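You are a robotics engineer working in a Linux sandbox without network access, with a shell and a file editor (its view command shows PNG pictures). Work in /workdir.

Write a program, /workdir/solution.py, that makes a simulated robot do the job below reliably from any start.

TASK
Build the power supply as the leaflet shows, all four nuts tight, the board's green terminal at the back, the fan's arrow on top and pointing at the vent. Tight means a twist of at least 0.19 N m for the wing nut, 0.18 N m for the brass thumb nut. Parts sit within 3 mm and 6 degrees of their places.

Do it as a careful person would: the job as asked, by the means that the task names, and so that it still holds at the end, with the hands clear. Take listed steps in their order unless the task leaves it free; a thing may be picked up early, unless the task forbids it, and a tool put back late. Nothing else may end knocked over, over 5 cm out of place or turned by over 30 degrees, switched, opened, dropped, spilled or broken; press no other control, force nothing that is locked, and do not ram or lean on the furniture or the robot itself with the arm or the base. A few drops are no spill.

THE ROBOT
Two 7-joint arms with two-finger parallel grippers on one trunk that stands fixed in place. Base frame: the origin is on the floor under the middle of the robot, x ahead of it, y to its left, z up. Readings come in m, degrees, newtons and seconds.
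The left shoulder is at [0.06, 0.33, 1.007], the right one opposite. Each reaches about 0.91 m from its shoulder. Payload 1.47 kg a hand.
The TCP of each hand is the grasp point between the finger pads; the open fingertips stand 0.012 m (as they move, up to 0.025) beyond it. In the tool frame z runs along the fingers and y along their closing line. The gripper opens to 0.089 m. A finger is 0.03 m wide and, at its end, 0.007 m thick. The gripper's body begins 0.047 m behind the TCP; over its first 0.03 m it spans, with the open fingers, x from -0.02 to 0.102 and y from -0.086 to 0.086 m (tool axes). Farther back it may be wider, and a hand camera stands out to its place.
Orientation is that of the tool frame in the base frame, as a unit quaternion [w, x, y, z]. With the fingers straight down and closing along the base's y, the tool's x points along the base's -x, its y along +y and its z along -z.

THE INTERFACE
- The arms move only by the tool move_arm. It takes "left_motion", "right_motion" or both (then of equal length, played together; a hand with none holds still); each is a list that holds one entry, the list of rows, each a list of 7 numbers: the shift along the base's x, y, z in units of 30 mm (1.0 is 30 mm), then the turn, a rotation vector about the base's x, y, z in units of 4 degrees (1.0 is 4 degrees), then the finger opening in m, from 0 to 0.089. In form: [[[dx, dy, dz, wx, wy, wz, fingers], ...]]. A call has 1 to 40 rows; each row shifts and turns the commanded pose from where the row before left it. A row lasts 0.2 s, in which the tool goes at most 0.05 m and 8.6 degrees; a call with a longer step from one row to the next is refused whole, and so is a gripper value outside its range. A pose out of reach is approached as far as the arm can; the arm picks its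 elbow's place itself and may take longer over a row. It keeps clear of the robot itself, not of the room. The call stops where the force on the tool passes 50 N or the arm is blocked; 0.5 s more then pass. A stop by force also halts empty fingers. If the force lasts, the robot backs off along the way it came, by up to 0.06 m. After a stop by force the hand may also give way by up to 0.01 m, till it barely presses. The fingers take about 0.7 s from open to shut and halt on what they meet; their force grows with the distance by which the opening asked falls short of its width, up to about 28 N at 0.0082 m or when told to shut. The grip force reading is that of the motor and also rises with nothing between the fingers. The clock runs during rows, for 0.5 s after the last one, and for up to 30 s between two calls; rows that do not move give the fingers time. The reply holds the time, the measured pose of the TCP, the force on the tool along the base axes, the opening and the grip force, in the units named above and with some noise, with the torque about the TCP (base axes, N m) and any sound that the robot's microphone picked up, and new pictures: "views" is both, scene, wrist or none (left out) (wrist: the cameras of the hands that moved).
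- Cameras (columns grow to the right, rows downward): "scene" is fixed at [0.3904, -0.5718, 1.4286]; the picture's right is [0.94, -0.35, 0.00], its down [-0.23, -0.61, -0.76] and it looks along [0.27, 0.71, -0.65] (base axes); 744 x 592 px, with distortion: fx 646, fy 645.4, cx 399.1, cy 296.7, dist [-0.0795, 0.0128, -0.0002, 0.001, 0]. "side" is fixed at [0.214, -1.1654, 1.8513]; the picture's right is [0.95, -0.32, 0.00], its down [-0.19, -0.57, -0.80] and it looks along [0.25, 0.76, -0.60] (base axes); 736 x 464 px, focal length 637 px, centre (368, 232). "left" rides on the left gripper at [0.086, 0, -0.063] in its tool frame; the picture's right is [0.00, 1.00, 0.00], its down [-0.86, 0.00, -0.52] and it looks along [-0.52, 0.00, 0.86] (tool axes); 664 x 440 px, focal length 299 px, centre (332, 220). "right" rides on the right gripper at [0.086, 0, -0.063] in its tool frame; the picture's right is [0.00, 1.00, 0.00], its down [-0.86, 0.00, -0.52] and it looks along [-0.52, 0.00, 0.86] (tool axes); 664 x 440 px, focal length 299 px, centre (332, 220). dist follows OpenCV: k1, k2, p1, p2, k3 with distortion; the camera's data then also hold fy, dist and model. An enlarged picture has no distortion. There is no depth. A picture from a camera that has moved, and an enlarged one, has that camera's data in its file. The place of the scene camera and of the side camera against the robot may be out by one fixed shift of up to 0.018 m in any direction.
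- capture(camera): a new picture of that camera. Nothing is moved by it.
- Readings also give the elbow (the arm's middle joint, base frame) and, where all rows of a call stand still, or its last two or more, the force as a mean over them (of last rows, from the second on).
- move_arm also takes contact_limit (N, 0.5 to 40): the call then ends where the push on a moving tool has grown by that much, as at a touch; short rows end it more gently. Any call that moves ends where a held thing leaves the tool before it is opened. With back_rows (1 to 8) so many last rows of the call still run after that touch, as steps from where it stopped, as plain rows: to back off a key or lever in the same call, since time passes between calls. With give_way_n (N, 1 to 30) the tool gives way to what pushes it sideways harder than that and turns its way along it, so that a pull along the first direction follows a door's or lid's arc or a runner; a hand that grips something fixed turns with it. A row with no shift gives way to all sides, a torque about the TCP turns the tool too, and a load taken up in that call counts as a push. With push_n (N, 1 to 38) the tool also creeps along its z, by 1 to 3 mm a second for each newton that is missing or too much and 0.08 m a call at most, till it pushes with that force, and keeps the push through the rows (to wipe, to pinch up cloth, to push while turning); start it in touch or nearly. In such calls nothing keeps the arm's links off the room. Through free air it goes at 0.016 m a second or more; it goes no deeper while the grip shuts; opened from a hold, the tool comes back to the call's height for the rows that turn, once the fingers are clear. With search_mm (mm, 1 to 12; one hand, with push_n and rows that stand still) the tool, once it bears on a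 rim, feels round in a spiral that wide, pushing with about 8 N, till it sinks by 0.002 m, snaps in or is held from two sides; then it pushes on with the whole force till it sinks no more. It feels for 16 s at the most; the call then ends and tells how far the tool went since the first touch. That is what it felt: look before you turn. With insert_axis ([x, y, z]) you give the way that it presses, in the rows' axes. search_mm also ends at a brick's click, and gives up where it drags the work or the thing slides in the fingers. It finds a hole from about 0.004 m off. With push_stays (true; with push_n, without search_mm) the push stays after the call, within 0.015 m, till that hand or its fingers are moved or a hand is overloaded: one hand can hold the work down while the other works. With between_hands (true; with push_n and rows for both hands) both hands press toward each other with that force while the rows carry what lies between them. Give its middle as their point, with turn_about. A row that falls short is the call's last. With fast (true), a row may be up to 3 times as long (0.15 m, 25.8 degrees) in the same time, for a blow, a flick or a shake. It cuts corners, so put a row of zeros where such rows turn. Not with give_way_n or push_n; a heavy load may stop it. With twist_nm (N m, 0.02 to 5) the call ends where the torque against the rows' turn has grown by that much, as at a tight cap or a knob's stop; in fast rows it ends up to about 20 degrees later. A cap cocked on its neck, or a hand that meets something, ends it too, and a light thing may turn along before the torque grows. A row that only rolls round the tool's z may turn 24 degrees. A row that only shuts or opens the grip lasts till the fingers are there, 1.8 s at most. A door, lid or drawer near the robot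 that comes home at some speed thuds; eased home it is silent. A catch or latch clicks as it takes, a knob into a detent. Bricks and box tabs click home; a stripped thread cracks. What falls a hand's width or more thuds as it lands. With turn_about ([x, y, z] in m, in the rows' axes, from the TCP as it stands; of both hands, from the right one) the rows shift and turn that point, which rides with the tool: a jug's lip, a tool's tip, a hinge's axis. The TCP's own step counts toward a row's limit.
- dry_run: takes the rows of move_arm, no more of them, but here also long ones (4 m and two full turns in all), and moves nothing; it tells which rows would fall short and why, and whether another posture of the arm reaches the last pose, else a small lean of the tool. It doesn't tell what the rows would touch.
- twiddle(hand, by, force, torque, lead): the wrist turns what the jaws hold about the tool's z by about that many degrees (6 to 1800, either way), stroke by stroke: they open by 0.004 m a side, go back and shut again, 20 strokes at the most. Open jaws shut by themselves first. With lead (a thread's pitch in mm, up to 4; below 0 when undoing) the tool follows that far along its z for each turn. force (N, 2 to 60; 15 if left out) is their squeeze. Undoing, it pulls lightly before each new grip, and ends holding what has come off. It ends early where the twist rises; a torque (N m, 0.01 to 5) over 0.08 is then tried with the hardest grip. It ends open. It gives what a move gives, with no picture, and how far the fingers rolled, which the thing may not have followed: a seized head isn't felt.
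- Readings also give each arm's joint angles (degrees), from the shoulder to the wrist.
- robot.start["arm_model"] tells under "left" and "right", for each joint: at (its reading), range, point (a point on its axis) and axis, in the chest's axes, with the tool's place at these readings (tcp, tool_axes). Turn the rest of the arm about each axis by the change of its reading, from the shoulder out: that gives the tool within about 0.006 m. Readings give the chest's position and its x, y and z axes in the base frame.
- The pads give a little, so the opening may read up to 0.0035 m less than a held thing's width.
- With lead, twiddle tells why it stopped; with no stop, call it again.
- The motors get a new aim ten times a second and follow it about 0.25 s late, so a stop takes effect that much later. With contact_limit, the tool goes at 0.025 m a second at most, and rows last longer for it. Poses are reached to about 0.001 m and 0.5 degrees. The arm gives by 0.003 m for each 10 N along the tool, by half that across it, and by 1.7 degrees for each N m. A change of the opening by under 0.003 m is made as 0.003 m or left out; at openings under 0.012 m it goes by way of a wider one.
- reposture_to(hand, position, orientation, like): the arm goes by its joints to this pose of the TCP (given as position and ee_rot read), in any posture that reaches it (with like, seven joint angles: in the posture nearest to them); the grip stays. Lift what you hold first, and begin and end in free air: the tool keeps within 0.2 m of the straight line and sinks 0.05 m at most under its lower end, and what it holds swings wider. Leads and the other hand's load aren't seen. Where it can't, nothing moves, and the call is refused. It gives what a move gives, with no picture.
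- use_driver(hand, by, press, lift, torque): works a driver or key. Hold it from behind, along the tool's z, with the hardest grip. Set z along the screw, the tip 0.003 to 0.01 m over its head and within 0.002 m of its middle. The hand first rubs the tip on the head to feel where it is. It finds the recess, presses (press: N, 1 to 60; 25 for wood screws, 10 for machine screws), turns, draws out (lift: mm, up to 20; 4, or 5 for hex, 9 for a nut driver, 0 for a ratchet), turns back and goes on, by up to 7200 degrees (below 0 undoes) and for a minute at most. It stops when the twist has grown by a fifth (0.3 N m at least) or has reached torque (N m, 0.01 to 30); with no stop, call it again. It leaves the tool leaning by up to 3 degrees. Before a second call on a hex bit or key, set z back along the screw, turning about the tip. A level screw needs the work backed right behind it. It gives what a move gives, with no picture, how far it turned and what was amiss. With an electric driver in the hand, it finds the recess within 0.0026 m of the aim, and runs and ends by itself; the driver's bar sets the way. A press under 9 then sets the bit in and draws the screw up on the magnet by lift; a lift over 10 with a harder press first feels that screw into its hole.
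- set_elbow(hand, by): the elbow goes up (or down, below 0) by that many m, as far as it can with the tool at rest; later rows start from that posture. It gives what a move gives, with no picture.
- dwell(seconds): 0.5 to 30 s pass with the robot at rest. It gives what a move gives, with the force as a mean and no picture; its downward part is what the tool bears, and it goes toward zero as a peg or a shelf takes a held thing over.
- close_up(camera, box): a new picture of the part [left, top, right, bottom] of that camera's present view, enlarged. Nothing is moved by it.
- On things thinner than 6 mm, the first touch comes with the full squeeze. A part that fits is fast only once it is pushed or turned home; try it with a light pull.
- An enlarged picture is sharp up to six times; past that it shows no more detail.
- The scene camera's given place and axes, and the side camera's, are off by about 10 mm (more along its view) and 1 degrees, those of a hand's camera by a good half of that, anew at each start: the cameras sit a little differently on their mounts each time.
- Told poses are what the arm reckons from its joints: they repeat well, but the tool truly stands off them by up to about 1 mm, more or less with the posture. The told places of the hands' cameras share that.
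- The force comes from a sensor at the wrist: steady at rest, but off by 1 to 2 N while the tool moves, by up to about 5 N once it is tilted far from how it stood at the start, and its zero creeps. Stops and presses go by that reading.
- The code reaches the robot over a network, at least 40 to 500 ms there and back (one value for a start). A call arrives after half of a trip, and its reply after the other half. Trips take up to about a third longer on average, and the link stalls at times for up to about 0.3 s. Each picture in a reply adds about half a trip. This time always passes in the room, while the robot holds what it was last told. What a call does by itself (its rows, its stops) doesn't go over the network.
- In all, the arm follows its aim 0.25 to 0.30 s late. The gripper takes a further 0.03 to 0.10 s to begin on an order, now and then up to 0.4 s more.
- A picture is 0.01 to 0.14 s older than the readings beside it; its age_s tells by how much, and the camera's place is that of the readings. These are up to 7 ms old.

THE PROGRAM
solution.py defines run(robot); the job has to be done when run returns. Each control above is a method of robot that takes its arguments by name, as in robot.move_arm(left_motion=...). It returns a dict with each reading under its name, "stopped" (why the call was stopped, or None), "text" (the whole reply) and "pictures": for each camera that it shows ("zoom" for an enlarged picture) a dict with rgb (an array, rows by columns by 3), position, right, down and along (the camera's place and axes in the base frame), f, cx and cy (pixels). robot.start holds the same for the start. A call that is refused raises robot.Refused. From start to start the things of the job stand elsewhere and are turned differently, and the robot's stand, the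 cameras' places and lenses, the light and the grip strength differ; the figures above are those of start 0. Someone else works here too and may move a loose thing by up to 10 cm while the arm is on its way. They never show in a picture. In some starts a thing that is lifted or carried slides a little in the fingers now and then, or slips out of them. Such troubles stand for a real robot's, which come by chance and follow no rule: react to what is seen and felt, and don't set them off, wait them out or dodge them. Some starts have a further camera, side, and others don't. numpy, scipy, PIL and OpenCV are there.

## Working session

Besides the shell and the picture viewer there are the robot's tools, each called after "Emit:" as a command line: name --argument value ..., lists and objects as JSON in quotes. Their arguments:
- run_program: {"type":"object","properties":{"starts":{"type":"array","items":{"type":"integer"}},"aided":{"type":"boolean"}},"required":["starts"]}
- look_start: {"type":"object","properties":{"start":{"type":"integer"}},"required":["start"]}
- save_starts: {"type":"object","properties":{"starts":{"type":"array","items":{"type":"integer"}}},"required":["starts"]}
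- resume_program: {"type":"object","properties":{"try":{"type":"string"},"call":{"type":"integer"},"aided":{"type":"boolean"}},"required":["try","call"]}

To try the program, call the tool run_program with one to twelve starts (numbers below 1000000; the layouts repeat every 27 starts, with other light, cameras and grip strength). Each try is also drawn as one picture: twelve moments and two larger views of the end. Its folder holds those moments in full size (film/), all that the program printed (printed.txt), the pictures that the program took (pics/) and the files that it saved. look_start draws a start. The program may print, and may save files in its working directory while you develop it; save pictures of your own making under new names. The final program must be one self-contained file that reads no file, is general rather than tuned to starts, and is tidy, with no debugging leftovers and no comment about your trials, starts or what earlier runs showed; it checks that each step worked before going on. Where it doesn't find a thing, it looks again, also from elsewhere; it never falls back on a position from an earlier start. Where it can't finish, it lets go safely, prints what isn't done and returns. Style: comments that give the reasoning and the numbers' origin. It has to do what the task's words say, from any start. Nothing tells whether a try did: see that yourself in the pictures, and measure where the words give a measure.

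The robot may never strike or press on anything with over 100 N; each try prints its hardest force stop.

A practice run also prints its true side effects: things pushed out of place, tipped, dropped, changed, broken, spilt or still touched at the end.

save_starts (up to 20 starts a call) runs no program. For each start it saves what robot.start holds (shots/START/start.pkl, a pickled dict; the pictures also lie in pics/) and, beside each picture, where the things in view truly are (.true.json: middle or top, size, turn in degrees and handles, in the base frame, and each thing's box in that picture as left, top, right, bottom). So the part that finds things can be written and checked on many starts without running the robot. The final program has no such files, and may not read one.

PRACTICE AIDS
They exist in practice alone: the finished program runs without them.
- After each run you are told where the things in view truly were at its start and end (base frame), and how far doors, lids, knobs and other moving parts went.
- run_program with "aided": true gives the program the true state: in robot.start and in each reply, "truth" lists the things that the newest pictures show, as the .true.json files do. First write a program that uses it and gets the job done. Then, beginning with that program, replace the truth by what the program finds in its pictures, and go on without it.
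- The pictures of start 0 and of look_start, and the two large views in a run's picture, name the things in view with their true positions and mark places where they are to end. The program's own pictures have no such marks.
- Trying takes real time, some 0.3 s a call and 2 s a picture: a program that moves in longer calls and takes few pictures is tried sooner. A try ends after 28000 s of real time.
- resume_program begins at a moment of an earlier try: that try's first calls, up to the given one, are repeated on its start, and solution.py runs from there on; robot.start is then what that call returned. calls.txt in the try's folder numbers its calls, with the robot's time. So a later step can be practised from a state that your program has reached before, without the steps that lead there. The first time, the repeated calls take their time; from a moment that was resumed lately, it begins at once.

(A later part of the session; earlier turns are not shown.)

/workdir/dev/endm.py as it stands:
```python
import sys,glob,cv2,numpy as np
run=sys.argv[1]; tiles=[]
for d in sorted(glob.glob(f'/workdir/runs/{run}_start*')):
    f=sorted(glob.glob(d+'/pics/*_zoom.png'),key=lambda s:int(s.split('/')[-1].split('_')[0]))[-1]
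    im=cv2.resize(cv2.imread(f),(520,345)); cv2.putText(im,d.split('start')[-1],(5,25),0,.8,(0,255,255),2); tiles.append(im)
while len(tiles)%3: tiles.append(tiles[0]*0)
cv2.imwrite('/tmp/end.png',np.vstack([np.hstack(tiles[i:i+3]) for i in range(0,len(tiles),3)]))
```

View /tmp/sheet.png

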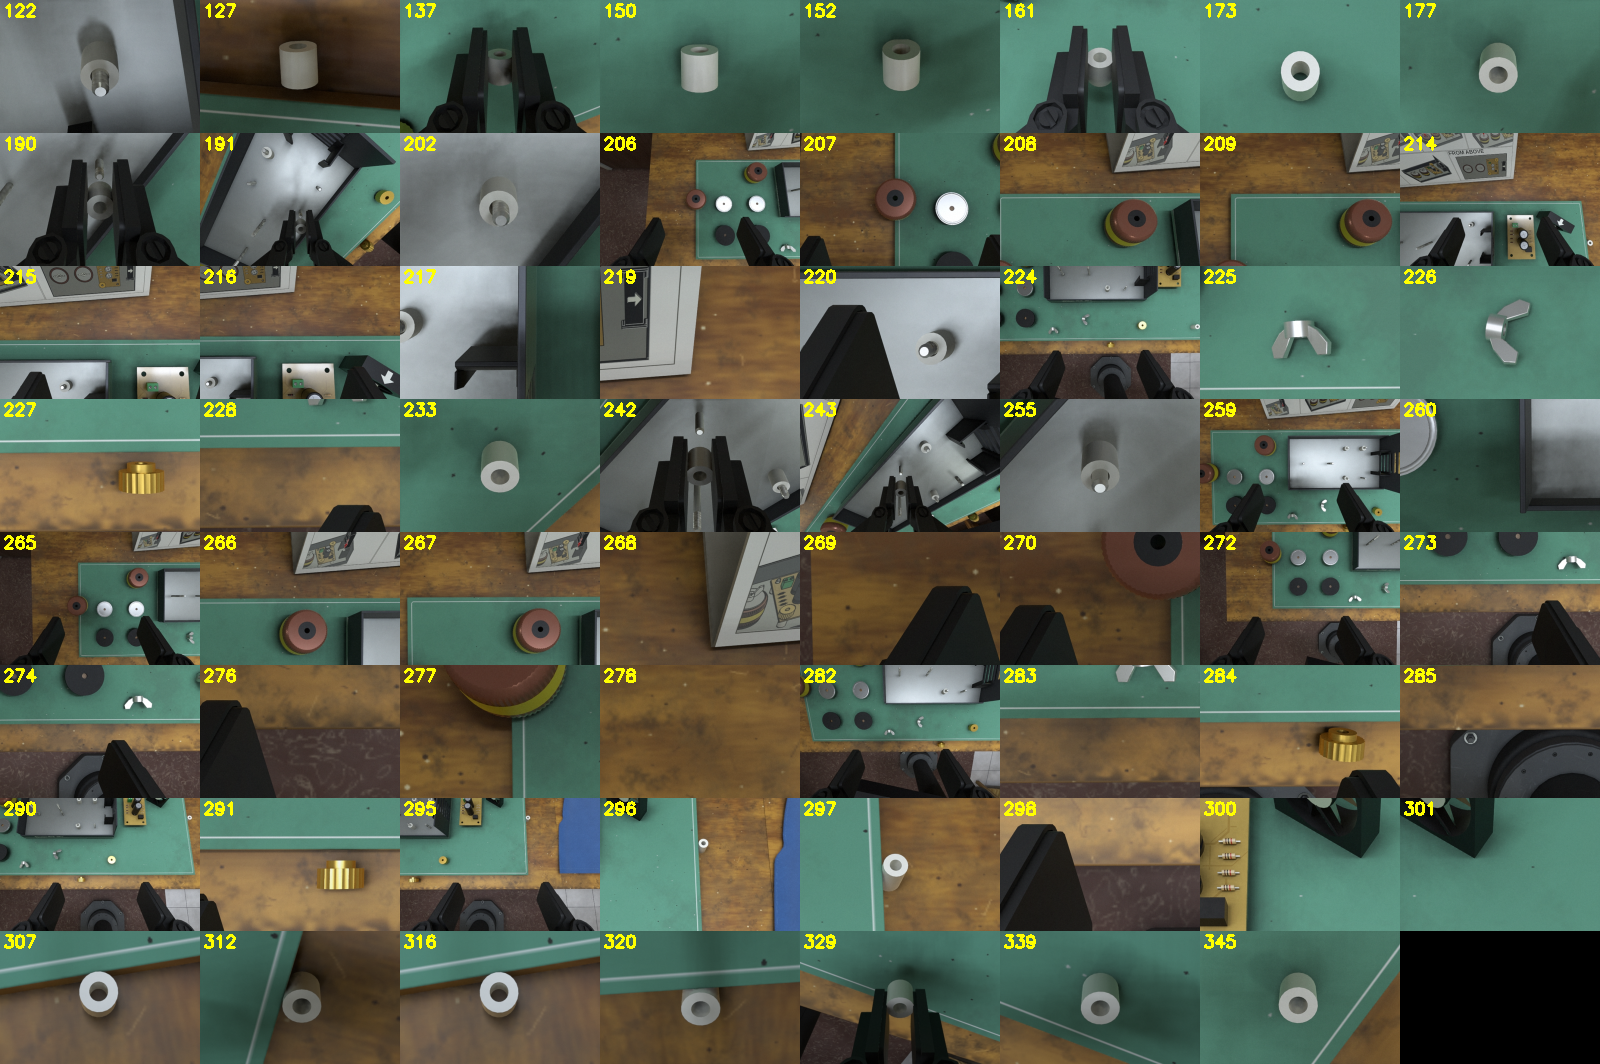

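Emit:
run_program --starts '[1012,1013,1014,1015,1016,1017,1018,1019,1020,1021,1022,1023]' --aided false

```text
start 1012: the program ran to its end; ended at 1717 s after 930 calls; force stops 0; side effects: none; picture: runs/025_start1012/film.png
truly, at the start (base frame, m): rubber pad middle [0.529, 0.444, 0.764], turned -75.0 degrees; ring transformer middle [0.708, 0.491, 0.768], turned -75.0 degrees; steel clamp disc middle [0.616, 0.467, 0.764], turned -75.0 degrees; rubber pad middle [0.503, 0.541, 0.764], turned -75.0 degrees; ring transformer middle [0.672, 0.612, 0.768], turned 67.0 degrees; steel clamp disc middle [0.591, 0.564, 0.764], turned -75.0 degrees; nylon spacer middle [0.702, -0.176, 0.746], turned 7.0 degrees; nylon spacer middle [0.543, 0.148, 0.759], turned -173.0 degrees; nylon spacer middle [0.82, -0.124, 0.747], turned -133.0 degrees; nylon spacer middle [0.504, 0.208, 0.747], turned -71.0 degrees; rectifier board middle [0.778, 0.065, 0.78], turned -75.0 degrees; cooling fan middle [0.872, -0.027, 0.782], turned -162.0 degrees; wing nut middle [0.493, 0.344, 0.759], turned -161.0 degrees; wing nut middle [0.559, 0.287, 0.761], turned 15.0 degrees; brass thumb nut middle [0.603, 0.132, 0.759], turned 154.0 degrees; brass thumb nut middle [0.654, 0.071, 0.759], turned -167.0 degrees
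truly, at the end (base frame, m): rubber pad middle [0.682, 0.367, 0.761], turned -153.0 degrees; ring transformer middle [0.682, 0.365, 0.779], turned -133.0 degrees; steel clamp disc middle [0.683, 0.366, 0.796], turned -76.0 degrees; rubber pad middle [0.701, 0.29, 0.761], turned -176.0 degrees; ring transformer middle [0.702, 0.29, 0.779], turned 13.0 degrees; steel clamp disc middle [0.701, 0.29, 0.796], turned -104.0 degrees; nylon spacer middle [0.683, 0.177, 0.767], turned -104.0 degrees; nylon spacer middle [0.772, 0.199, 0.767], turned 179.0 degrees; nylon spacer middle [0.67, 0.227, 0.767], turned -84.0 degrees; rectifier board middle [0.721, 0.213, 0.79], turned -76.0 degrees; cooling fan middle [0.738, 0.145, 0.79], turned -76.0 degrees; wing nut middle [0.701, 0.291, 0.806], turned 138.0 degrees; wing nut middle [0.682, 0.366, 0.806], turned 18.0 degrees; brass thumb nut middle [0.772, 0.199, 0.783], turned -178.0 degrees; brass thumb nut middle [0.67, 0.227, 0.783], turned -178.0 degrees; green job board middle [0.665, 0.257, 0.752], turned -75.0 degrees
A thumb nut is tightened to 0.27 N m.
A setback: the thumb nut slipped out of the fingers.
A thumb nut is tightened to 0.24 N m.
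A wing nut is tightened to 0.31 N m.
A wing nut is tightened to 0.32 N m.
The power supply is built.

start 1013: the program ran to its end; ended at 1627 s after 922 calls; force stops 0; side effects: none; picture: runs/025_start1013/film.png
truly, at the start (base frame, m): rubber pad middle [0.517, 0.359, 0.764], turned -85.0 degrees; ring transformer middle [0.701, 0.377, 0.768], turned -85.0 degrees; steel clamp disc middle [0.606, 0.368, 0.764], turned -85.0 degrees; rubber pad middle [0.507, 0.459, 0.764], turned -85.0 degrees; ring transformer middle [0.751, 0.547, 0.765], turned 0.0 degrees; steel clamp disc middle [0.597, 0.467, 0.764], turned -85.0 degrees; nylon spacer middle [0.463, 0.104, 0.747], turned -95.0 degrees; nylon spacer middle [0.626, -0.14, 0.759], turned 43.0 degrees; nylon spacer middle [0.491, -0.098, 0.759], turned -112.0 degrees; nylon spacer middle [0.563, 0.107, 0.759], turned 53.0 degrees; rectifier board middle [0.702, -0.055, 0.78], turned -85.0 degrees; cooling fan middle [0.734, -0.149, 0.782], turned 63.0 degrees; wing nut middle [0.536, 0.299, 0.759], turned 88.0 degrees; wing nut middle [0.523, 0.235, 0.759], turned 78.0 degrees; brass thumb nut middle [0.511, 0.119, 0.759], turned -61.0 degrees; brass thumb nut middle [0.516, -0.012, 0.759], turned 162.0 degrees
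truly, at the end (base frame, m): rubber pad middle [0.657, 0.257, 0.761], turned -92.0 degrees; ring transformer middle [0.656, 0.257, 0.779], turned -127.0 degrees; steel clamp disc middle [0.656, 0.257, 0.796], turned -97.0 degrees; rubber pad middle [0.663, 0.179, 0.761], turned 164.0 degrees; ring transformer middle [0.663, 0.178, 0.779], turned -63.0 degrees; steel clamp disc middle [0.663, 0.179, 0.796], turned -140.0 degrees; nylon spacer middle [0.622, 0.121, 0.767], turned -91.0 degrees; nylon spacer middle [0.718, 0.078, 0.767], turned 64.0 degrees; nylon spacer middle [0.627, 0.069, 0.767], turned -110.0 degrees; nylon spacer middle [0.715, 0.13, 0.767], turned -11.0 degrees; rectifier board middle [0.671, 0.1, 0.79], turned -85.0 degrees; cooling fan middle [0.677, 0.03, 0.79], turned -85.0 degrees; wing nut middle [0.663, 0.179, 0.806], turned 165.0 degrees; wing nut middle [0.656, 0.257, 0.806], turned 165.0 degrees; brass thumb nut middle [0.719, 0.078, 0.783], turned -25.0 degrees; brass thumb nut middle [0.622, 0.121, 0.783], turned -156.0 degrees
A setback: the spacer is not where it was.
A setback: there is no way to take the spacer.
A thumb nut is tightened to 0.26 N m.
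A thumb nut is tightened to 0.25 N m.
A wing nut is tightened to 0.30 N m.
A wing nut is tightened to 0.31 N m.
The power supply is built.

start 1014: the program ran to its end; ended at 1534 s after 910 calls; force stops 0; side effects: none; picture: runs/025_start1014/film.png
truly, at the start (base frame, m): rubber pad middle [0.471, 0.464, 0.764], turned -75.0 degrees; ring transformer middle [0.649, 0.497, 0.768], turned 68.0 degrees; steel clamp disc middle [0.558, 0.487, 0.764], turned -75.0 degrees; rubber pad middle [0.445, 0.56, 0.764], turned -75.0 degrees; ring transformer middle [0.616, 0.628, 0.768], turned 47.0 degrees; steel clamp disc middle [0.532, 0.584, 0.764], turned -75.0 degrees; nylon spacer middle [0.783, -0.049, 0.759], turned 19.0 degrees; nylon spacer middle [0.755, 0.033, 0.759], turned 31.0 degrees; nylon spacer middle [0.645, -0.007, 0.759], turned -175.0 degrees; nylon spacer middle [0.516, -0.009, 0.747], turned 41.0 degrees; rectifier board middle [0.722, 0.086, 0.78], turned -75.0 degrees; cooling fan middle [0.704, 0.001, 0.782], turned -47.0 degrees; wing nut middle [0.422, 0.355, 0.749], turned 81.0 degrees; wing nut middle [0.483, 0.31, 0.759], turned 159.0 degrees; brass thumb nut middle [0.468, 0.164, 0.751], turned -10.0 degrees; brass thumb nut middle [0.503, 0.123, 0.759], turned 80.0 degrees
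truly, at the end (base frame, m): rubber pad middle [0.626, 0.386, 0.761], turned -89.0 degrees; ring transformer middle [0.627, 0.386, 0.779], turned 10.0 degrees; steel clamp disc middle [0.626, 0.386, 0.796], turned -110.0 degrees; rubber pad middle [0.647, 0.312, 0.761], turned -125.0 degrees; ring transformer middle [0.647, 0.311, 0.779], turned -37.0 degrees; steel clamp disc middle [0.646, 0.311, 0.796], turned -70.0 degrees; nylon spacer middle [0.628, 0.197, 0.767], turned -38.0 degrees; nylon spacer middle [0.705, 0.271, 0.767], turned -60.0 degrees; nylon spacer middle [0.718, 0.221, 0.767], turned 138.0 degrees; nylon spacer middle [0.616, 0.247, 0.767], turned 50.0 degrees; rectifier board middle [0.668, 0.234, 0.79], turned -75.0 degrees; cooling fan middle [0.685, 0.167, 0.79], turned -75.0 degrees; wing nut middle [0.626, 0.387, 0.806], turned -158.0 degrees; wing nut middle [0.646, 0.311, 0.806], turned -174.0 degrees; brass thumb nut middle [0.616, 0.247, 0.783], turned -28.0 degrees; brass thumb nut middle [0.718, 0.221, 0.783], turned 127.0 degrees
A setback: there is no way to take the spacer.
A thumb nut is tightened to 0.28 N m.
A thumb nut is tightened to 0.33 N m.
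A setback: the wing nut is not where it was.
A wing nut is tightened to 0.32 N m.
A wing nut is tightened to 0.31 N m.
The power supply is built.

start 1015: the program ran to its end; ended at 1710 s after 959 calls; force stops 1, the hardest at 50 N; side effects: none; picture: runs/025_start1015/film.png
truly, at the start (base frame, m): rubber pad middle [0.476, 0.367, 0.764], turned -83.0 degrees; ring transformer middle [0.696, 0.411, 0.768], turned -23.0 degrees; steel clamp disc middle [0.565, 0.379, 0.764], turned -83.0 degrees; rubber pad middle [0.463, 0.466, 0.764], turned -83.0 degrees; ring transformer middle [0.667, 0.569, 0.768], turned -106.0 degrees; steel clamp disc middle [0.552, 0.478, 0.764], turned -83.0 degrees; nylon spacer middle [0.674, -0.144, 0.759], turned -66.0 degrees; nylon spacer middle [0.589, -0.187, 0.759], turned 155.0 degrees; nylon spacer middle [0.789, -0.082, 0.746], turned -72.0 degrees; nylon spacer middle [0.645, -0.16, 0.759], turned -22.0 degrees; rectifier board middle [0.676, -0.04, 0.78], turned -83.0 degrees; cooling fan middle [0.735, -0.16, 0.782], turned 74.0 degrees; wing nut middle [0.412, 0.251, 0.75], turned -158.0 degrees; wing nut middle [0.445, 0.218, 0.759], turned -178.0 degrees; brass thumb nut middle [0.442, 0.106, 0.759], turned -89.0 degrees; brass thumb nut middle [0.486, 0.026, 0.759], turned -7.0 degrees
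truly, at the end (base frame, m): rubber pad middle [0.619, 0.27, 0.761], turned -97.0 degrees; ring transformer middle [0.619, 0.269, 0.779], turned -62.0 degrees; steel clamp disc middle [0.62, 0.27, 0.796], turned -32.0 degrees; rubber pad middle [0.629, 0.192, 0.761], turned 166.0 degrees; ring transformer middle [0.629, 0.192, 0.779], turned 173.0 degrees; steel clamp disc middle [0.627, 0.192, 0.796], turned -106.0 degrees; nylon spacer middle [0.686, 0.092, 0.767], turned -95.0 degrees; nylon spacer middle [0.595, 0.082, 0.767], turned -137.0 degrees; nylon spacer middle [0.589, 0.133, 0.767], turned 18.0 degrees; rectifier board middle [0.638, 0.112, 0.79], turned -84.0 degrees; cooling fan middle [0.645, 0.043, 0.79], turned -84.0 degrees; wing nut middle [0.628, 0.192, 0.806], turned 176.0 degrees; wing nut middle [0.619, 0.269, 0.806], turned 4.0 degrees; brass thumb nut middle [0.589, 0.133, 0.783], turned -94.0 degrees; brass thumb nut middle [0.686, 0.092, 0.783], turned 30.0 degrees
A thumb nut is tightened to 0.28 N m.
A thumb nut is tightened to 0.30 N m.
A setback: the steel disc slipped out of the fingers.
A wing nut is tightened to 0.30 N m.
A setback: the fingers missed the wing nut.
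A wing nut is tightened to 0.32 N m.
The power supply is built.

start 1016: the program ran to its end; ended at 1706 s after 916 calls; force stops 0; side effects: none; picture: runs/025_start1016/film.png
truly, at the start (base frame, m): rubber pad middle [0.531, 0.32, 0.764], turned -82.0 degrees; ring transformer middle [0.608, 0.505, 0.768], turned 96.0 degrees; steel clamp disc middle [0.62, 0.333, 0.764], turned -82.0 degrees; rubber pad middle [0.517, 0.419, 0.764], turned -82.0 degrees; ring transformer middle [0.708, 0.352, 0.768], turned -31.0 degrees; steel clamp disc middle [0.606, 0.432, 0.764], turned -82.0 degrees; nylon spacer middle [0.498, 0.018, 0.747], turned -91.0 degrees; nylon spacer middle [0.513, -0.122, 0.747], turned -75.0 degrees; nylon spacer middle [0.645, -0.201, 0.759], turned 52.0 degrees; nylon spacer middle [0.65, -0.104, 0.759], turned 124.0 degrees; rectifier board middle [0.737, -0.085, 0.78], turned -82.0 degrees; cooling fan middle [0.805, -0.225, 0.782], turned 93.0 degrees; wing nut middle [0.493, 0.262, 0.759], turned -19.0 degrees; wing nut middle [0.546, 0.173, 0.759], turned 105.0 degrees; brass thumb nut middle [0.531, 0.063, 0.759], turned 8.0 degrees; brass thumb nut middle [0.5, -0.037, 0.752], turned -80.0 degrees
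truly, at the end (base frame, m): rubber pad middle [0.677, 0.226, 0.761], turned -150.0 degrees; ring transformer middle [0.687, 0.148, 0.779], turned 15.0 degrees; steel clamp disc middle [0.677, 0.225, 0.796], turned -112.0 degrees; rubber pad middle [0.687, 0.148, 0.761], turned -127.0 degrees; ring transformer middle [0.677, 0.225, 0.779], turned -108.0 degrees; steel clamp disc middle [0.688, 0.148, 0.796], turned -104.0 degrees; nylon spacer middle [0.748, 0.051, 0.767], turned 164.0 degrees; nylon spacer middle [0.656, 0.037, 0.767], turned 147.0 degrees; rectifier board middle [0.699, 0.07, 0.79], turned -82.0 degrees; cooling fan middle [0.708, 0.0, 0.79], turned -82.0 degrees; wing nut middle [0.687, 0.148, 0.806], turned 164.0 degrees; wing nut middle [0.676, 0.226, 0.806], turned -175.0 degrees; brass thumb nut middle [0.748, 0.05, 0.783], turned 35.0 degrees; brass thumb nut middle [0.649, 0.089, 0.783], turned -62.0 degrees
A thumb nut is tightened to 0.31 N m.
A thumb nut is tightened to 0.28 N m.
A wing nut is tightened to 0.33 N m.
A wing nut is tightened to 0.31 N m.
The power supply is built.

start 1017: the program ran to its end; ended at 1820 s after 928 calls; force stops 0; side effects: none; picture: runs/025_start1017/film.png
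truly, at the start (base frame, m): rubber pad middle [0.61, 0.152, 0.764], turned -92.0 degrees; ring transformer middle [0.706, 0.35, 0.764], turned 130.0 degrees; steel clamp disc middle [0.7, 0.148, 0.764], turned -92.0 degrees; rubber pad middle [0.615, 0.252, 0.764], turned -92.0 degrees; ring transformer middle [0.85, 0.224, 0.768], turned -148.0 degrees; steel clamp disc middle [0.705, 0.248, 0.764], turned -92.0 degrees; nylon spacer middle [0.539, 0.004, 0.759], turned 129.0 degrees; nylon spacer middle [0.6, -0.395, 0.759], turned -45.0 degrees; nylon spacer middle [0.615, -0.324, 0.759], turned -39.0 degrees; nylon spacer middle [0.544, -0.139, 0.759], turned 135.0 degrees; rectifier board middle [0.737, -0.284, 0.78], turned -92.0 degrees; cooling fan middle [0.711, -0.455, 0.782], turned -171.0 degrees; wing nut middle [0.595, 0.092, 0.759], turned 141.0 degrees; wing nut middle [0.594, -0.008, 0.761], turned -2.0 degrees; brass thumb nut middle [0.55, -0.087, 0.759], turned 50.0 degrees; brass thumb nut middle [0.538, -0.21, 0.759], turned -108.0 degrees
truly, at the end (base frame, m): rubber pad middle [0.735, 0.033, 0.761], turned -121.0 degrees; ring transformer middle [0.732, -0.045, 0.779], turned -9.0 degrees; steel clamp disc middle [0.735, 0.033, 0.796], turned -118.0 degrees; rubber pad middle [0.732, -0.045, 0.761], turned -100.0 degrees; ring transformer middle [0.735, 0.033, 0.779], turned 134.0 degrees; steel clamp disc middle [0.732, -0.045, 0.796], turned -170.0 degrees; nylon spacer middle [0.776, -0.101, 0.767], turned 101.0 degrees; nylon spacer middle [0.682, -0.149, 0.767], turned -106.0 degrees; nylon spacer middle [0.683, -0.097, 0.767], turned 36.0 degrees; nylon spacer middle [0.773, -0.153, 0.767], turned 96.0 degrees; rectifier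 board middle [0.728, -0.125, 0.79], turned -92.0 degrees; cooling fan middle [0.726, -0.195, 0.79], turned -92.0 degrees; wing nut middle [0.732, -0.045, 0.806], turned 22.0 degrees; wing nut middle [0.735, 0.032, 0.806], turned -18.0 degrees; brass thumb nut middle [0.774, -0.153, 0.783], turned 52.0 degrees; brass thumb nut middle [0.684, -0.098, 0.783], turned -73.0 degrees
A thumb nut is tightened to 0.29 N m.
A thumb nut is tightened to 0.24 N m.
A wing nut is tightened to 0.31 N m.
A wing nut is tightened to 0.30 N m.
The power supply is built.

start 1018: the program ran to its end; ended at 1717 s after 947 calls; force stops 0; side effects: none; picture: runs/025_start1018/film.png
truly, at the start (base frame, m): rubber pad middle [0.539, 0.278, 0.764], turned -85.0 degrees; ring transformer middle [0.735, 0.31, 0.768], turned 21.0 degrees; steel clamp disc middle [0.628, 0.287, 0.764], turned -85.0 degrees; rubber pad middle [0.529, 0.378, 0.764], turned -85.0 degrees; ring transformer middle [0.717, 0.442, 0.768], turned 104.0 degrees; steel clamp disc middle [0.619, 0.386, 0.764], turned -85.0 degrees; nylon spacer middle [0.617, -0.259, 0.759], turned 20.0 degrees; nylon spacer middle [0.478, -0.212, 0.747], turned 159.0 degrees; nylon spacer middle [0.638, -0.095, 0.759], turned 106.0 degrees; nylon spacer middle [0.7, -0.298, 0.759], turned 4.0 degrees; rectifier board middle [0.724, -0.136, 0.78], turned -85.0 degrees; cooling fan middle [0.758, -0.235, 0.782], turned 6.0 degrees; wing nut middle [0.577, 0.179, 0.759], turned -81.0 degrees; wing nut middle [0.491, 0.112, 0.759], turned 33.0 degrees; brass thumb nut middle [0.477, 0.032, 0.752], turned -89.0 degrees; brass thumb nut middle [0.567, -0.072, 0.759], turned 92.0 degrees
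truly, at the end (base frame, m): rubber pad middle [0.679, 0.177, 0.761], turned -153.0 degrees; ring transformer middle [0.679, 0.177, 0.779], turned -41.0 degrees; steel clamp disc middle [0.679, 0.177, 0.796], turned -95.0 degrees; rubber pad middle [0.687, 0.099, 0.761], turned -173.0 degrees; ring transformer middle [0.687, 0.099, 0.779], turned 40.0 degrees; steel clamp disc middle [0.687, 0.099, 0.796], turned -90.0 degrees; nylon spacer middle [0.646, 0.041, 0.767], turned 67.0 degrees; nylon spacer middle [0.738, 0.049, 0.767], turned -157.0 degrees; nylon spacer middle [0.742, -0.002, 0.767], turned 11.0 degrees; nylon spacer middle [0.65, -0.01, 0.767], turned 89.0 degrees; rectifier board middle [0.694, 0.019, 0.79], turned -85.0 degrees; cooling fan middle [0.701, -0.05, 0.79], turned -84.0 degrees; wing nut middle [0.679, 0.176, 0.806], turned 172.0 degrees; wing nut middle [0.686, 0.099, 0.806], turned -11.0 degrees; brass thumb nut middle [0.646, 0.041, 0.783], turned -129.0 degrees; brass thumb nut middle [0.742, -0.002, 0.783], turned 100.0 degrees
A thumb nut is tightened to 0.33 N m.
A thumb nut is tightened to 0.25 N m.
A wing nut is tightened to 0.33 N m.
A setback: the wing nut slipped out of the fingers.
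A wing nut is tightened to 0.30 N m.
The power supply is built.

start 1019: the program ran to its end; ended at 1457 s after 886 calls; force stops 0; side effects: none; picture: runs/025_start1019/film.png
truly, at the start (base frame, m): rubber pad middle [0.533, 0.059, 0.764], turned -102.0 degrees; ring transformer middle [0.756, 0.085, 0.768], turned 25.0 degrees; steel clamp disc middle [0.621, 0.04, 0.764], turned -102.0 degrees; rubber pad middle [0.554, 0.157, 0.764], turned -102.0 degrees; ring transformer middle [0.721, 0.225, 0.764], turned -64.0 degrees; steel clamp disc middle [0.642, 0.138, 0.764], turned -102.0 degrees; nylon spacer middle [0.45, -0.124, 0.759], turned -174.0 degrees; nylon spacer middle [0.5, -0.464, 0.759], turned -64.0 degrees; nylon spacer middle [0.372, -0.549, 0.746], turned -15.0 degrees; nylon spacer middle [0.576, -0.459, 0.759], turned 36.0 degrees; rectifier board middle [0.585, -0.392, 0.78], turned -102.0 degrees; cooling fan middle [0.587, -0.53, 0.782], turned -75.0 degrees; wing nut middle [0.435, -0.032, 0.749], turned 25.0 degrees; wing nut middle [0.463, -0.087, 0.759], turned 145.0 degrees; brass thumb nut middle [0.393, -0.209, 0.751], turned 76.0 degrees; brass thumb nut middle [0.393, -0.317, 0.759], turned 179.0 degrees
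truly, at the end (base frame, m): rubber pad middle [0.635, -0.082, 0.761], turned -79.0 degrees; ring transformer middle [0.636, -0.081, 0.779], turned -18.0 degrees; steel clamp disc middle [0.636, -0.081, 0.796], turned -119.0 degrees; rubber pad middle [0.619, -0.157, 0.761], turned -107.0 degrees; ring transformer middle [0.619, -0.157, 0.779], turned 165.0 degrees; steel clamp disc middle [0.619, -0.157, 0.796], turned -131.0 degrees; nylon spacer middle [0.64, -0.27, 0.767], turned -177.0 degrees; nylon spacer middle [0.652, -0.219, 0.767], turned -119.0 degrees; nylon spacer middle [0.551, -0.25, 0.767], turned -80.0 degrees; nylon spacer middle [0.562, -0.199, 0.767], turned 153.0 degrees; rectifier board middle [0.602, -0.235, 0.79], turned -103.0 degrees; cooling fan middle [0.587, -0.303, 0.79], turned -103.0 degrees; wing nut middle [0.619, -0.157, 0.806], turned 41.0 degrees; wing nut middle [0.636, -0.081, 0.806], turned 27.0 degrees; brass thumb nut middle [0.641, -0.27, 0.783], turned 64.0 degrees; brass thumb nut middle [0.562, -0.2, 0.783], turned -172.0 degrees
A thumb nut is tightened to 0.29 N m.
A thumb nut is tightened to 0.27 N m.
A wing nut is tightened to 0.32 N m.
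A wing nut is tightened to 0.31 N m.
The power supply is built.

start 1020: the program ran to its end; ended at 1841 s after 936 calls; force stops 0; side effects: none; picture: runs/025_start1020/film.png
truly, at the start (base frame, m): rubber pad middle [0.483, 0.338, 0.764], turned -76.0 degrees; ring transformer middle [0.626, 0.581, 0.764], turned -60.0 degrees; steel clamp disc middle [0.57, 0.359, 0.764], turned -76.0 degrees; rubber pad middle [0.459, 0.435, 0.764], turned -76.0 degrees; ring transformer middle [0.661, 0.416, 0.768], turned 103.0 degrees; steel clamp disc middle [0.546, 0.456, 0.764], turned -76.0 degrees; nylon spacer middle [0.52, -0.244, 0.747], turned 98.0 degrees; nylon spacer middle [0.554, -0.113, 0.759], turned 159.0 degrees; nylon spacer middle [0.829, -0.034, 0.747], turned -6.0 degrees; nylon spacer middle [0.632, -0.039, 0.759], turned -41.0 degrees; rectifier board middle [0.726, -0.045, 0.78], turned -76.0 degrees; cooling fan middle [0.83, -0.086, 0.782], turned 105.0 degrees; wing nut middle [0.47, 0.265, 0.759], turned 13.0 degrees; wing nut middle [0.45, 0.208, 0.759], turned -82.0 degrees; brass thumb nut middle [0.535, 0.083, 0.759], turned -76.0 degrees; brass thumb nut middle [0.591, -0.027, 0.759], turned -79.0 degrees
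truly, at the end (base frame, m): rubber pad middle [0.636, 0.257, 0.761], turned -156.0 degrees; ring transformer middle [0.655, 0.181, 0.779], turned 148.0 degrees; steel clamp disc middle [0.636, 0.257, 0.796], turned -50.0 degrees; rubber pad middle [0.654, 0.181, 0.761], turned 169.0 degrees; ring transformer middle [0.635, 0.258, 0.779], turned 47.0 degrees; steel clamp disc middle [0.654, 0.181, 0.796], turned -129.0 degrees; nylon spacer middle [0.634, 0.068, 0.767], turned -166.0 degrees; nylon spacer middle [0.712, 0.14, 0.767], turned 10.0 degrees; nylon spacer middle [0.724, 0.088, 0.767], turned 171.0 degrees; rectifier board middle [0.673, 0.104, 0.79], turned -77.0 degrees; cooling fan middle [0.689, 0.035, 0.79], turned -76.0 degrees; wing nut middle [0.654, 0.181, 0.806], turned 162.0 degrees; wing nut middle [0.636, 0.257, 0.806], turned 158.0 degrees; brass thumb nut middle [0.724, 0.089, 0.783], turned -52.0 degrees; brass thumb nut middle [0.622, 0.118, 0.783], turned -71.0 degrees
A thumb nut is tightened to 0.26 N m.
A thumb nut is tightened to 0.29 N m.
A setback: the left arm was stopped: stopped in row 19 (left hand): the held thing left the tool; the commanded pose is now the measured one.
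A setback: the wing nut slipped out of the fingers.
A wing nut is tightened to 0.31 N m.
A wing nut is tightened to 0.34 N m.
The power supply is built.

start 1021: the program ran to its end; ended at 2305 s after 1081 calls; force stops 0; side effects: none; picture: runs/025_start1021/film.png
truly, at the start (base frame, m): rubber pad middle [0.506, 0.346, 0.764], turned -75.0 degrees; ring transformer middle [0.692, 0.419, 0.768], turned 49.0 degrees; steel clamp disc middle [0.593, 0.368, 0.764], turned -75.0 degrees; rubber pad middle [0.481, 0.443, 0.764], turned -75.0 degrees; ring transformer middle [0.688, 0.552, 0.768], turned -6.0 degrees; steel clamp disc middle [0.568, 0.465, 0.764], turned -75.0 degrees; nylon spacer middle [0.593, -0.124, 0.759], turned 0.0 degrees; nylon spacer middle [0.598, -0.231, 0.759], turned -170.0 degrees; nylon spacer middle [0.759, -0.194, 0.759], turned -170.0 degrees; nylon spacer middle [0.692, -0.22, 0.759], turned 171.0 degrees; rectifier board middle [0.754, -0.034, 0.78], turned -75.0 degrees; cooling fan middle [0.825, -0.139, 0.782], turned 10.0 degrees; wing nut middle [0.492, 0.264, 0.759], turned -2.0 degrees; wing nut middle [0.551, 0.207, 0.759], turned 16.0 degrees; brass thumb nut middle [0.528, 0.049, 0.759], turned 168.0 degrees; brass thumb nut middle [0.552, 0.007, 0.759], turned -74.0 degrees
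truly, at the end (base frame, m): rubber pad middle [0.662, 0.266, 0.761], turned -149.0 degrees; ring transformer middle [0.662, 0.266, 0.779], turned -15.0 degrees; steel clamp disc middle [0.662, 0.266, 0.796], turned -103.0 degrees; rubber pad middle [0.682, 0.19, 0.761], turned -170.0 degrees; ring transformer middle [0.682, 0.19, 0.779], turned -59.0 degrees; steel clamp disc middle [0.682, 0.191, 0.796], turned -79.0 degrees; nylon spacer middle [0.752, 0.099, 0.767], turned -33.0 degrees; nylon spacer middle [0.663, 0.077, 0.767], turned -46.0 degrees; nylon spacer middle [0.65, 0.126, 0.767], turned -118.0 degrees; nylon spacer middle [0.739, 0.149, 0.767], turned -150.0 degrees; rectifier board middle [0.701, 0.113, 0.79], turned -75.0 degrees; cooling fan middle [0.719, 0.046, 0.79], turned -76.0 degrees; wing nut middle [0.681, 0.19, 0.806], turned -169.0 degrees; wing nut middle [0.661, 0.266, 0.806], turned 166.0 degrees; brass thumb nut middle [0.752, 0.099, 0.783], turned -155.0 degrees; brass thumb nut middle [0.65, 0.126, 0.783], turned -52.0 degrees
A setback: the spacer slipped out of the fingers.
A setback: the thumb nut is not where it was.
A thumb nut is tightened to 0.31 N m.
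A thumb nut is tightened to 0.24 N m.
A setback: the wing nut slipped out of the fingers.
A wing nut is tightened to 0.30 N m.
A wing nut is tightened to 0.31 N m.
The power supply is built.

start 1022: the program ran to its end; ended at 1972 s after 1061 calls; force stops 0; side effects: none; picture: runs/025_start1022/film.png
truly, at the start (base frame, m): rubber pad middle [0.548, 0.156, 0.764], turned -102.0 degrees; ring transformer middle [0.688, 0.327, 0.765], turned -10.0 degrees; steel clamp disc middle [0.636, 0.138, 0.764], turned -102.0 degrees; rubber pad middle [0.568, 0.254, 0.764], turned -102.0 degrees; ring transformer middle [0.821, 0.231, 0.765], turned -61.0 degrees; steel clamp disc middle [0.656, 0.236, 0.764], turned -102.0 degrees; nylon spacer middle [0.639, -0.475, 0.759], turned -92.0 degrees; nylon spacer middle [0.55, -0.397, 0.759], turned -87.0 degrees; nylon spacer middle [0.408, -0.316, 0.759], turned 148.0 degrees; nylon spacer middle [0.65, -0.384, 0.759], turned -115.0 degrees; rectifier board middle [0.603, -0.294, 0.78], turned -102.0 degrees; cooling fan middle [0.729, -0.366, 0.75], turned 145.0 degrees; wing nut middle [0.489, 0.072, 0.759], turned -1.0 degrees; wing nut middle [0.484, 0.01, 0.759], turned 170.0 degrees; brass thumb nut middle [0.506, -0.141, 0.759], turned 25.0 degrees; brass thumb nut middle [0.439, -0.144, 0.759], turned -175.0 degrees
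truly, at the end (base frame, m): rubber pad middle [0.652, 0.019, 0.761], turned -142.0 degrees; ring transformer middle [0.636, -0.059, 0.779], turned -148.0 degrees; steel clamp disc middle [0.652, 0.018, 0.796], turned -82.0 degrees; rubber pad middle [0.636, -0.059, 0.761], turned -175.0 degrees; ring transformer middle [0.651, 0.018, 0.779], turned -132.0 degrees; steel clamp disc middle [0.636, -0.059, 0.796], turned -140.0 degrees; nylon spacer middle [0.57, -0.153, 0.767], turned -42.0 degrees; nylon spacer middle [0.671, -0.12, 0.767], turned -13.0 degrees; nylon spacer middle [0.661, -0.171, 0.767], turned -167.0 degrees; nylon spacer middle [0.581, -0.102, 0.767], turned -30.0 degrees; rectifier board middle [0.62, -0.137, 0.79], turned -102.0 degrees; cooling fan middle [0.608, -0.205, 0.79], turned -101.0 degrees; wing nut middle [0.636, -0.058, 0.806], turned 14.0 degrees; wing nut middle [0.651, 0.018, 0.806], turned 60.0 degrees; brass thumb nut middle [0.581, -0.102, 0.783], turned 56.0 degrees; brass thumb nut middle [0.661, -0.171, 0.783], turned 174.0 degrees
A setback: the thumb nut slipped out of the fingers.
A thumb nut is tightened to 0.28 N m.
A thumb nut is tightened to 0.23 N m.
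A wing nut is tightened to 0.31 N m.
A wing nut is tightened to 0.31 N m.
The power supply is built.

start 1023: the program ran to its end; ended at 2122 s after 994 calls; force stops 0; side effects: none; picture: runs/025_start1023/film.png
truly, at the start (base frame, m): rubber pad middle [0.632, 0.224, 0.764], turned -96.0 degrees; ring transformer middle [0.621, 0.409, 0.768], turned 139.0 degrees; steel clamp disc middle [0.722, 0.214, 0.764], turned -96.0 degrees; rubber pad middle [0.643, 0.323, 0.764], turned -96.0 degrees; ring transformer middle [0.875, 0.328, 0.768], turned -127.0 degrees; steel clamp disc middle [0.733, 0.314, 0.764], turned -96.0 degrees; nylon spacer middle [0.752, -0.417, 0.747], turned -132.0 degrees; nylon spacer middle [0.588, -0.069, 0.759], turned 142.0 degrees; nylon spacer middle [0.529, 0.006, 0.747], turned 9.0 degrees; nylon spacer middle [0.549, -0.363, 0.759], turned 89.0 degrees; rectifier board middle [0.73, -0.219, 0.78], turned -96.0 degrees; cooling fan middle [0.712, -0.345, 0.782], turned 98.0 degrees; wing nut middle [0.611, 0.121, 0.761], turned -6.0 degrees; wing nut middle [0.548, 0.069, 0.759], turned -76.0 degrees; brass thumb nut middle [0.614, -0.126, 0.759], turned 150.0 degrees; brass thumb nut middle [0.521, -0.174, 0.759], turned -82.0 degrees
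truly, at the end (base frame, m): rubber pad middle [0.752, 0.095, 0.761], turned -132.0 degrees; ring transformer middle [0.743, 0.016, 0.779], turned 122.0 degrees; steel clamp disc middle [0.751, 0.094, 0.796], turned -87.0 degrees; rubber pad middle [0.743, 0.018, 0.761], turned -145.0 degrees; ring transformer middle [0.751, 0.095, 0.779], turned 139.0 degrees; steel clamp disc middle [0.742, 0.017, 0.796], turned -126.0 degrees; nylon spacer middle [0.685, -0.084, 0.767], turned 133.0 degrees; nylon spacer middle [0.777, -0.094, 0.767], turned 122.0 degrees; nylon spacer middle [0.69, -0.032, 0.767], turned 13.0 degrees; nylon spacer middle [0.782, -0.042, 0.767], turned 65.0 degrees; rectifier board middle [0.735, -0.063, 0.79], turned -96.0 degrees; cooling fan middle [0.726, -0.132, 0.79], turned -96.0 degrees; wing nut middle [0.751, 0.094, 0.806], turned -24.0 degrees; wing nut middle [0.742, 0.017, 0.806], turned -28.0 degrees; brass thumb nut middle [0.777, -0.094, 0.783], turned 167.0 degrees; brass thumb nut middle [0.691, -0.032, 0.783], turned -95.0 degrees
A thumb nut is tightened to 0.31 N m.
A thumb nut is tightened to 0.24 N m.
A wing nut is tightened to 0.31 N m.
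A wing nut is tightened to 0.31 N m.
The power supply is built.
```

```bash
cd /workdir && cmp solution.py /tmp/final_v1.py && cmp solution.py runs/025_start1012/solution.py && echo same && python dev/endm.py 025 && python - <<'EOF'
import glob,cv2,numpy as np
n=lambda s:int(s.split('/')[-1].split('_')[0])
rows=[]
for s in (1012,1015,1016,1020):
    fs=[f for f in sorted(glob.glob(f'/workdir/runs/025_start{s}/pics/*_[lr]*.png'),key=n) if 105<=n(f)<=400][:8]
    t=[]
    for f in fs:
        im=cv2.resize(cv2.imread(f),(400,265),interpolation=cv2.INTER_AREA); cv2.putText(im,f'{s}:{n(f)}',(3,16),0,.55,(0,255,255),2); t.append(im)
    while len(t)<8: t.append(t[0]*0)
    rows+=[np.hstack(t[:4]),np.hstack(t[4:])]
cv2.imwrite('/tmp/sheet.png',np.vstack(rows))
EOF
```

```text
same
```

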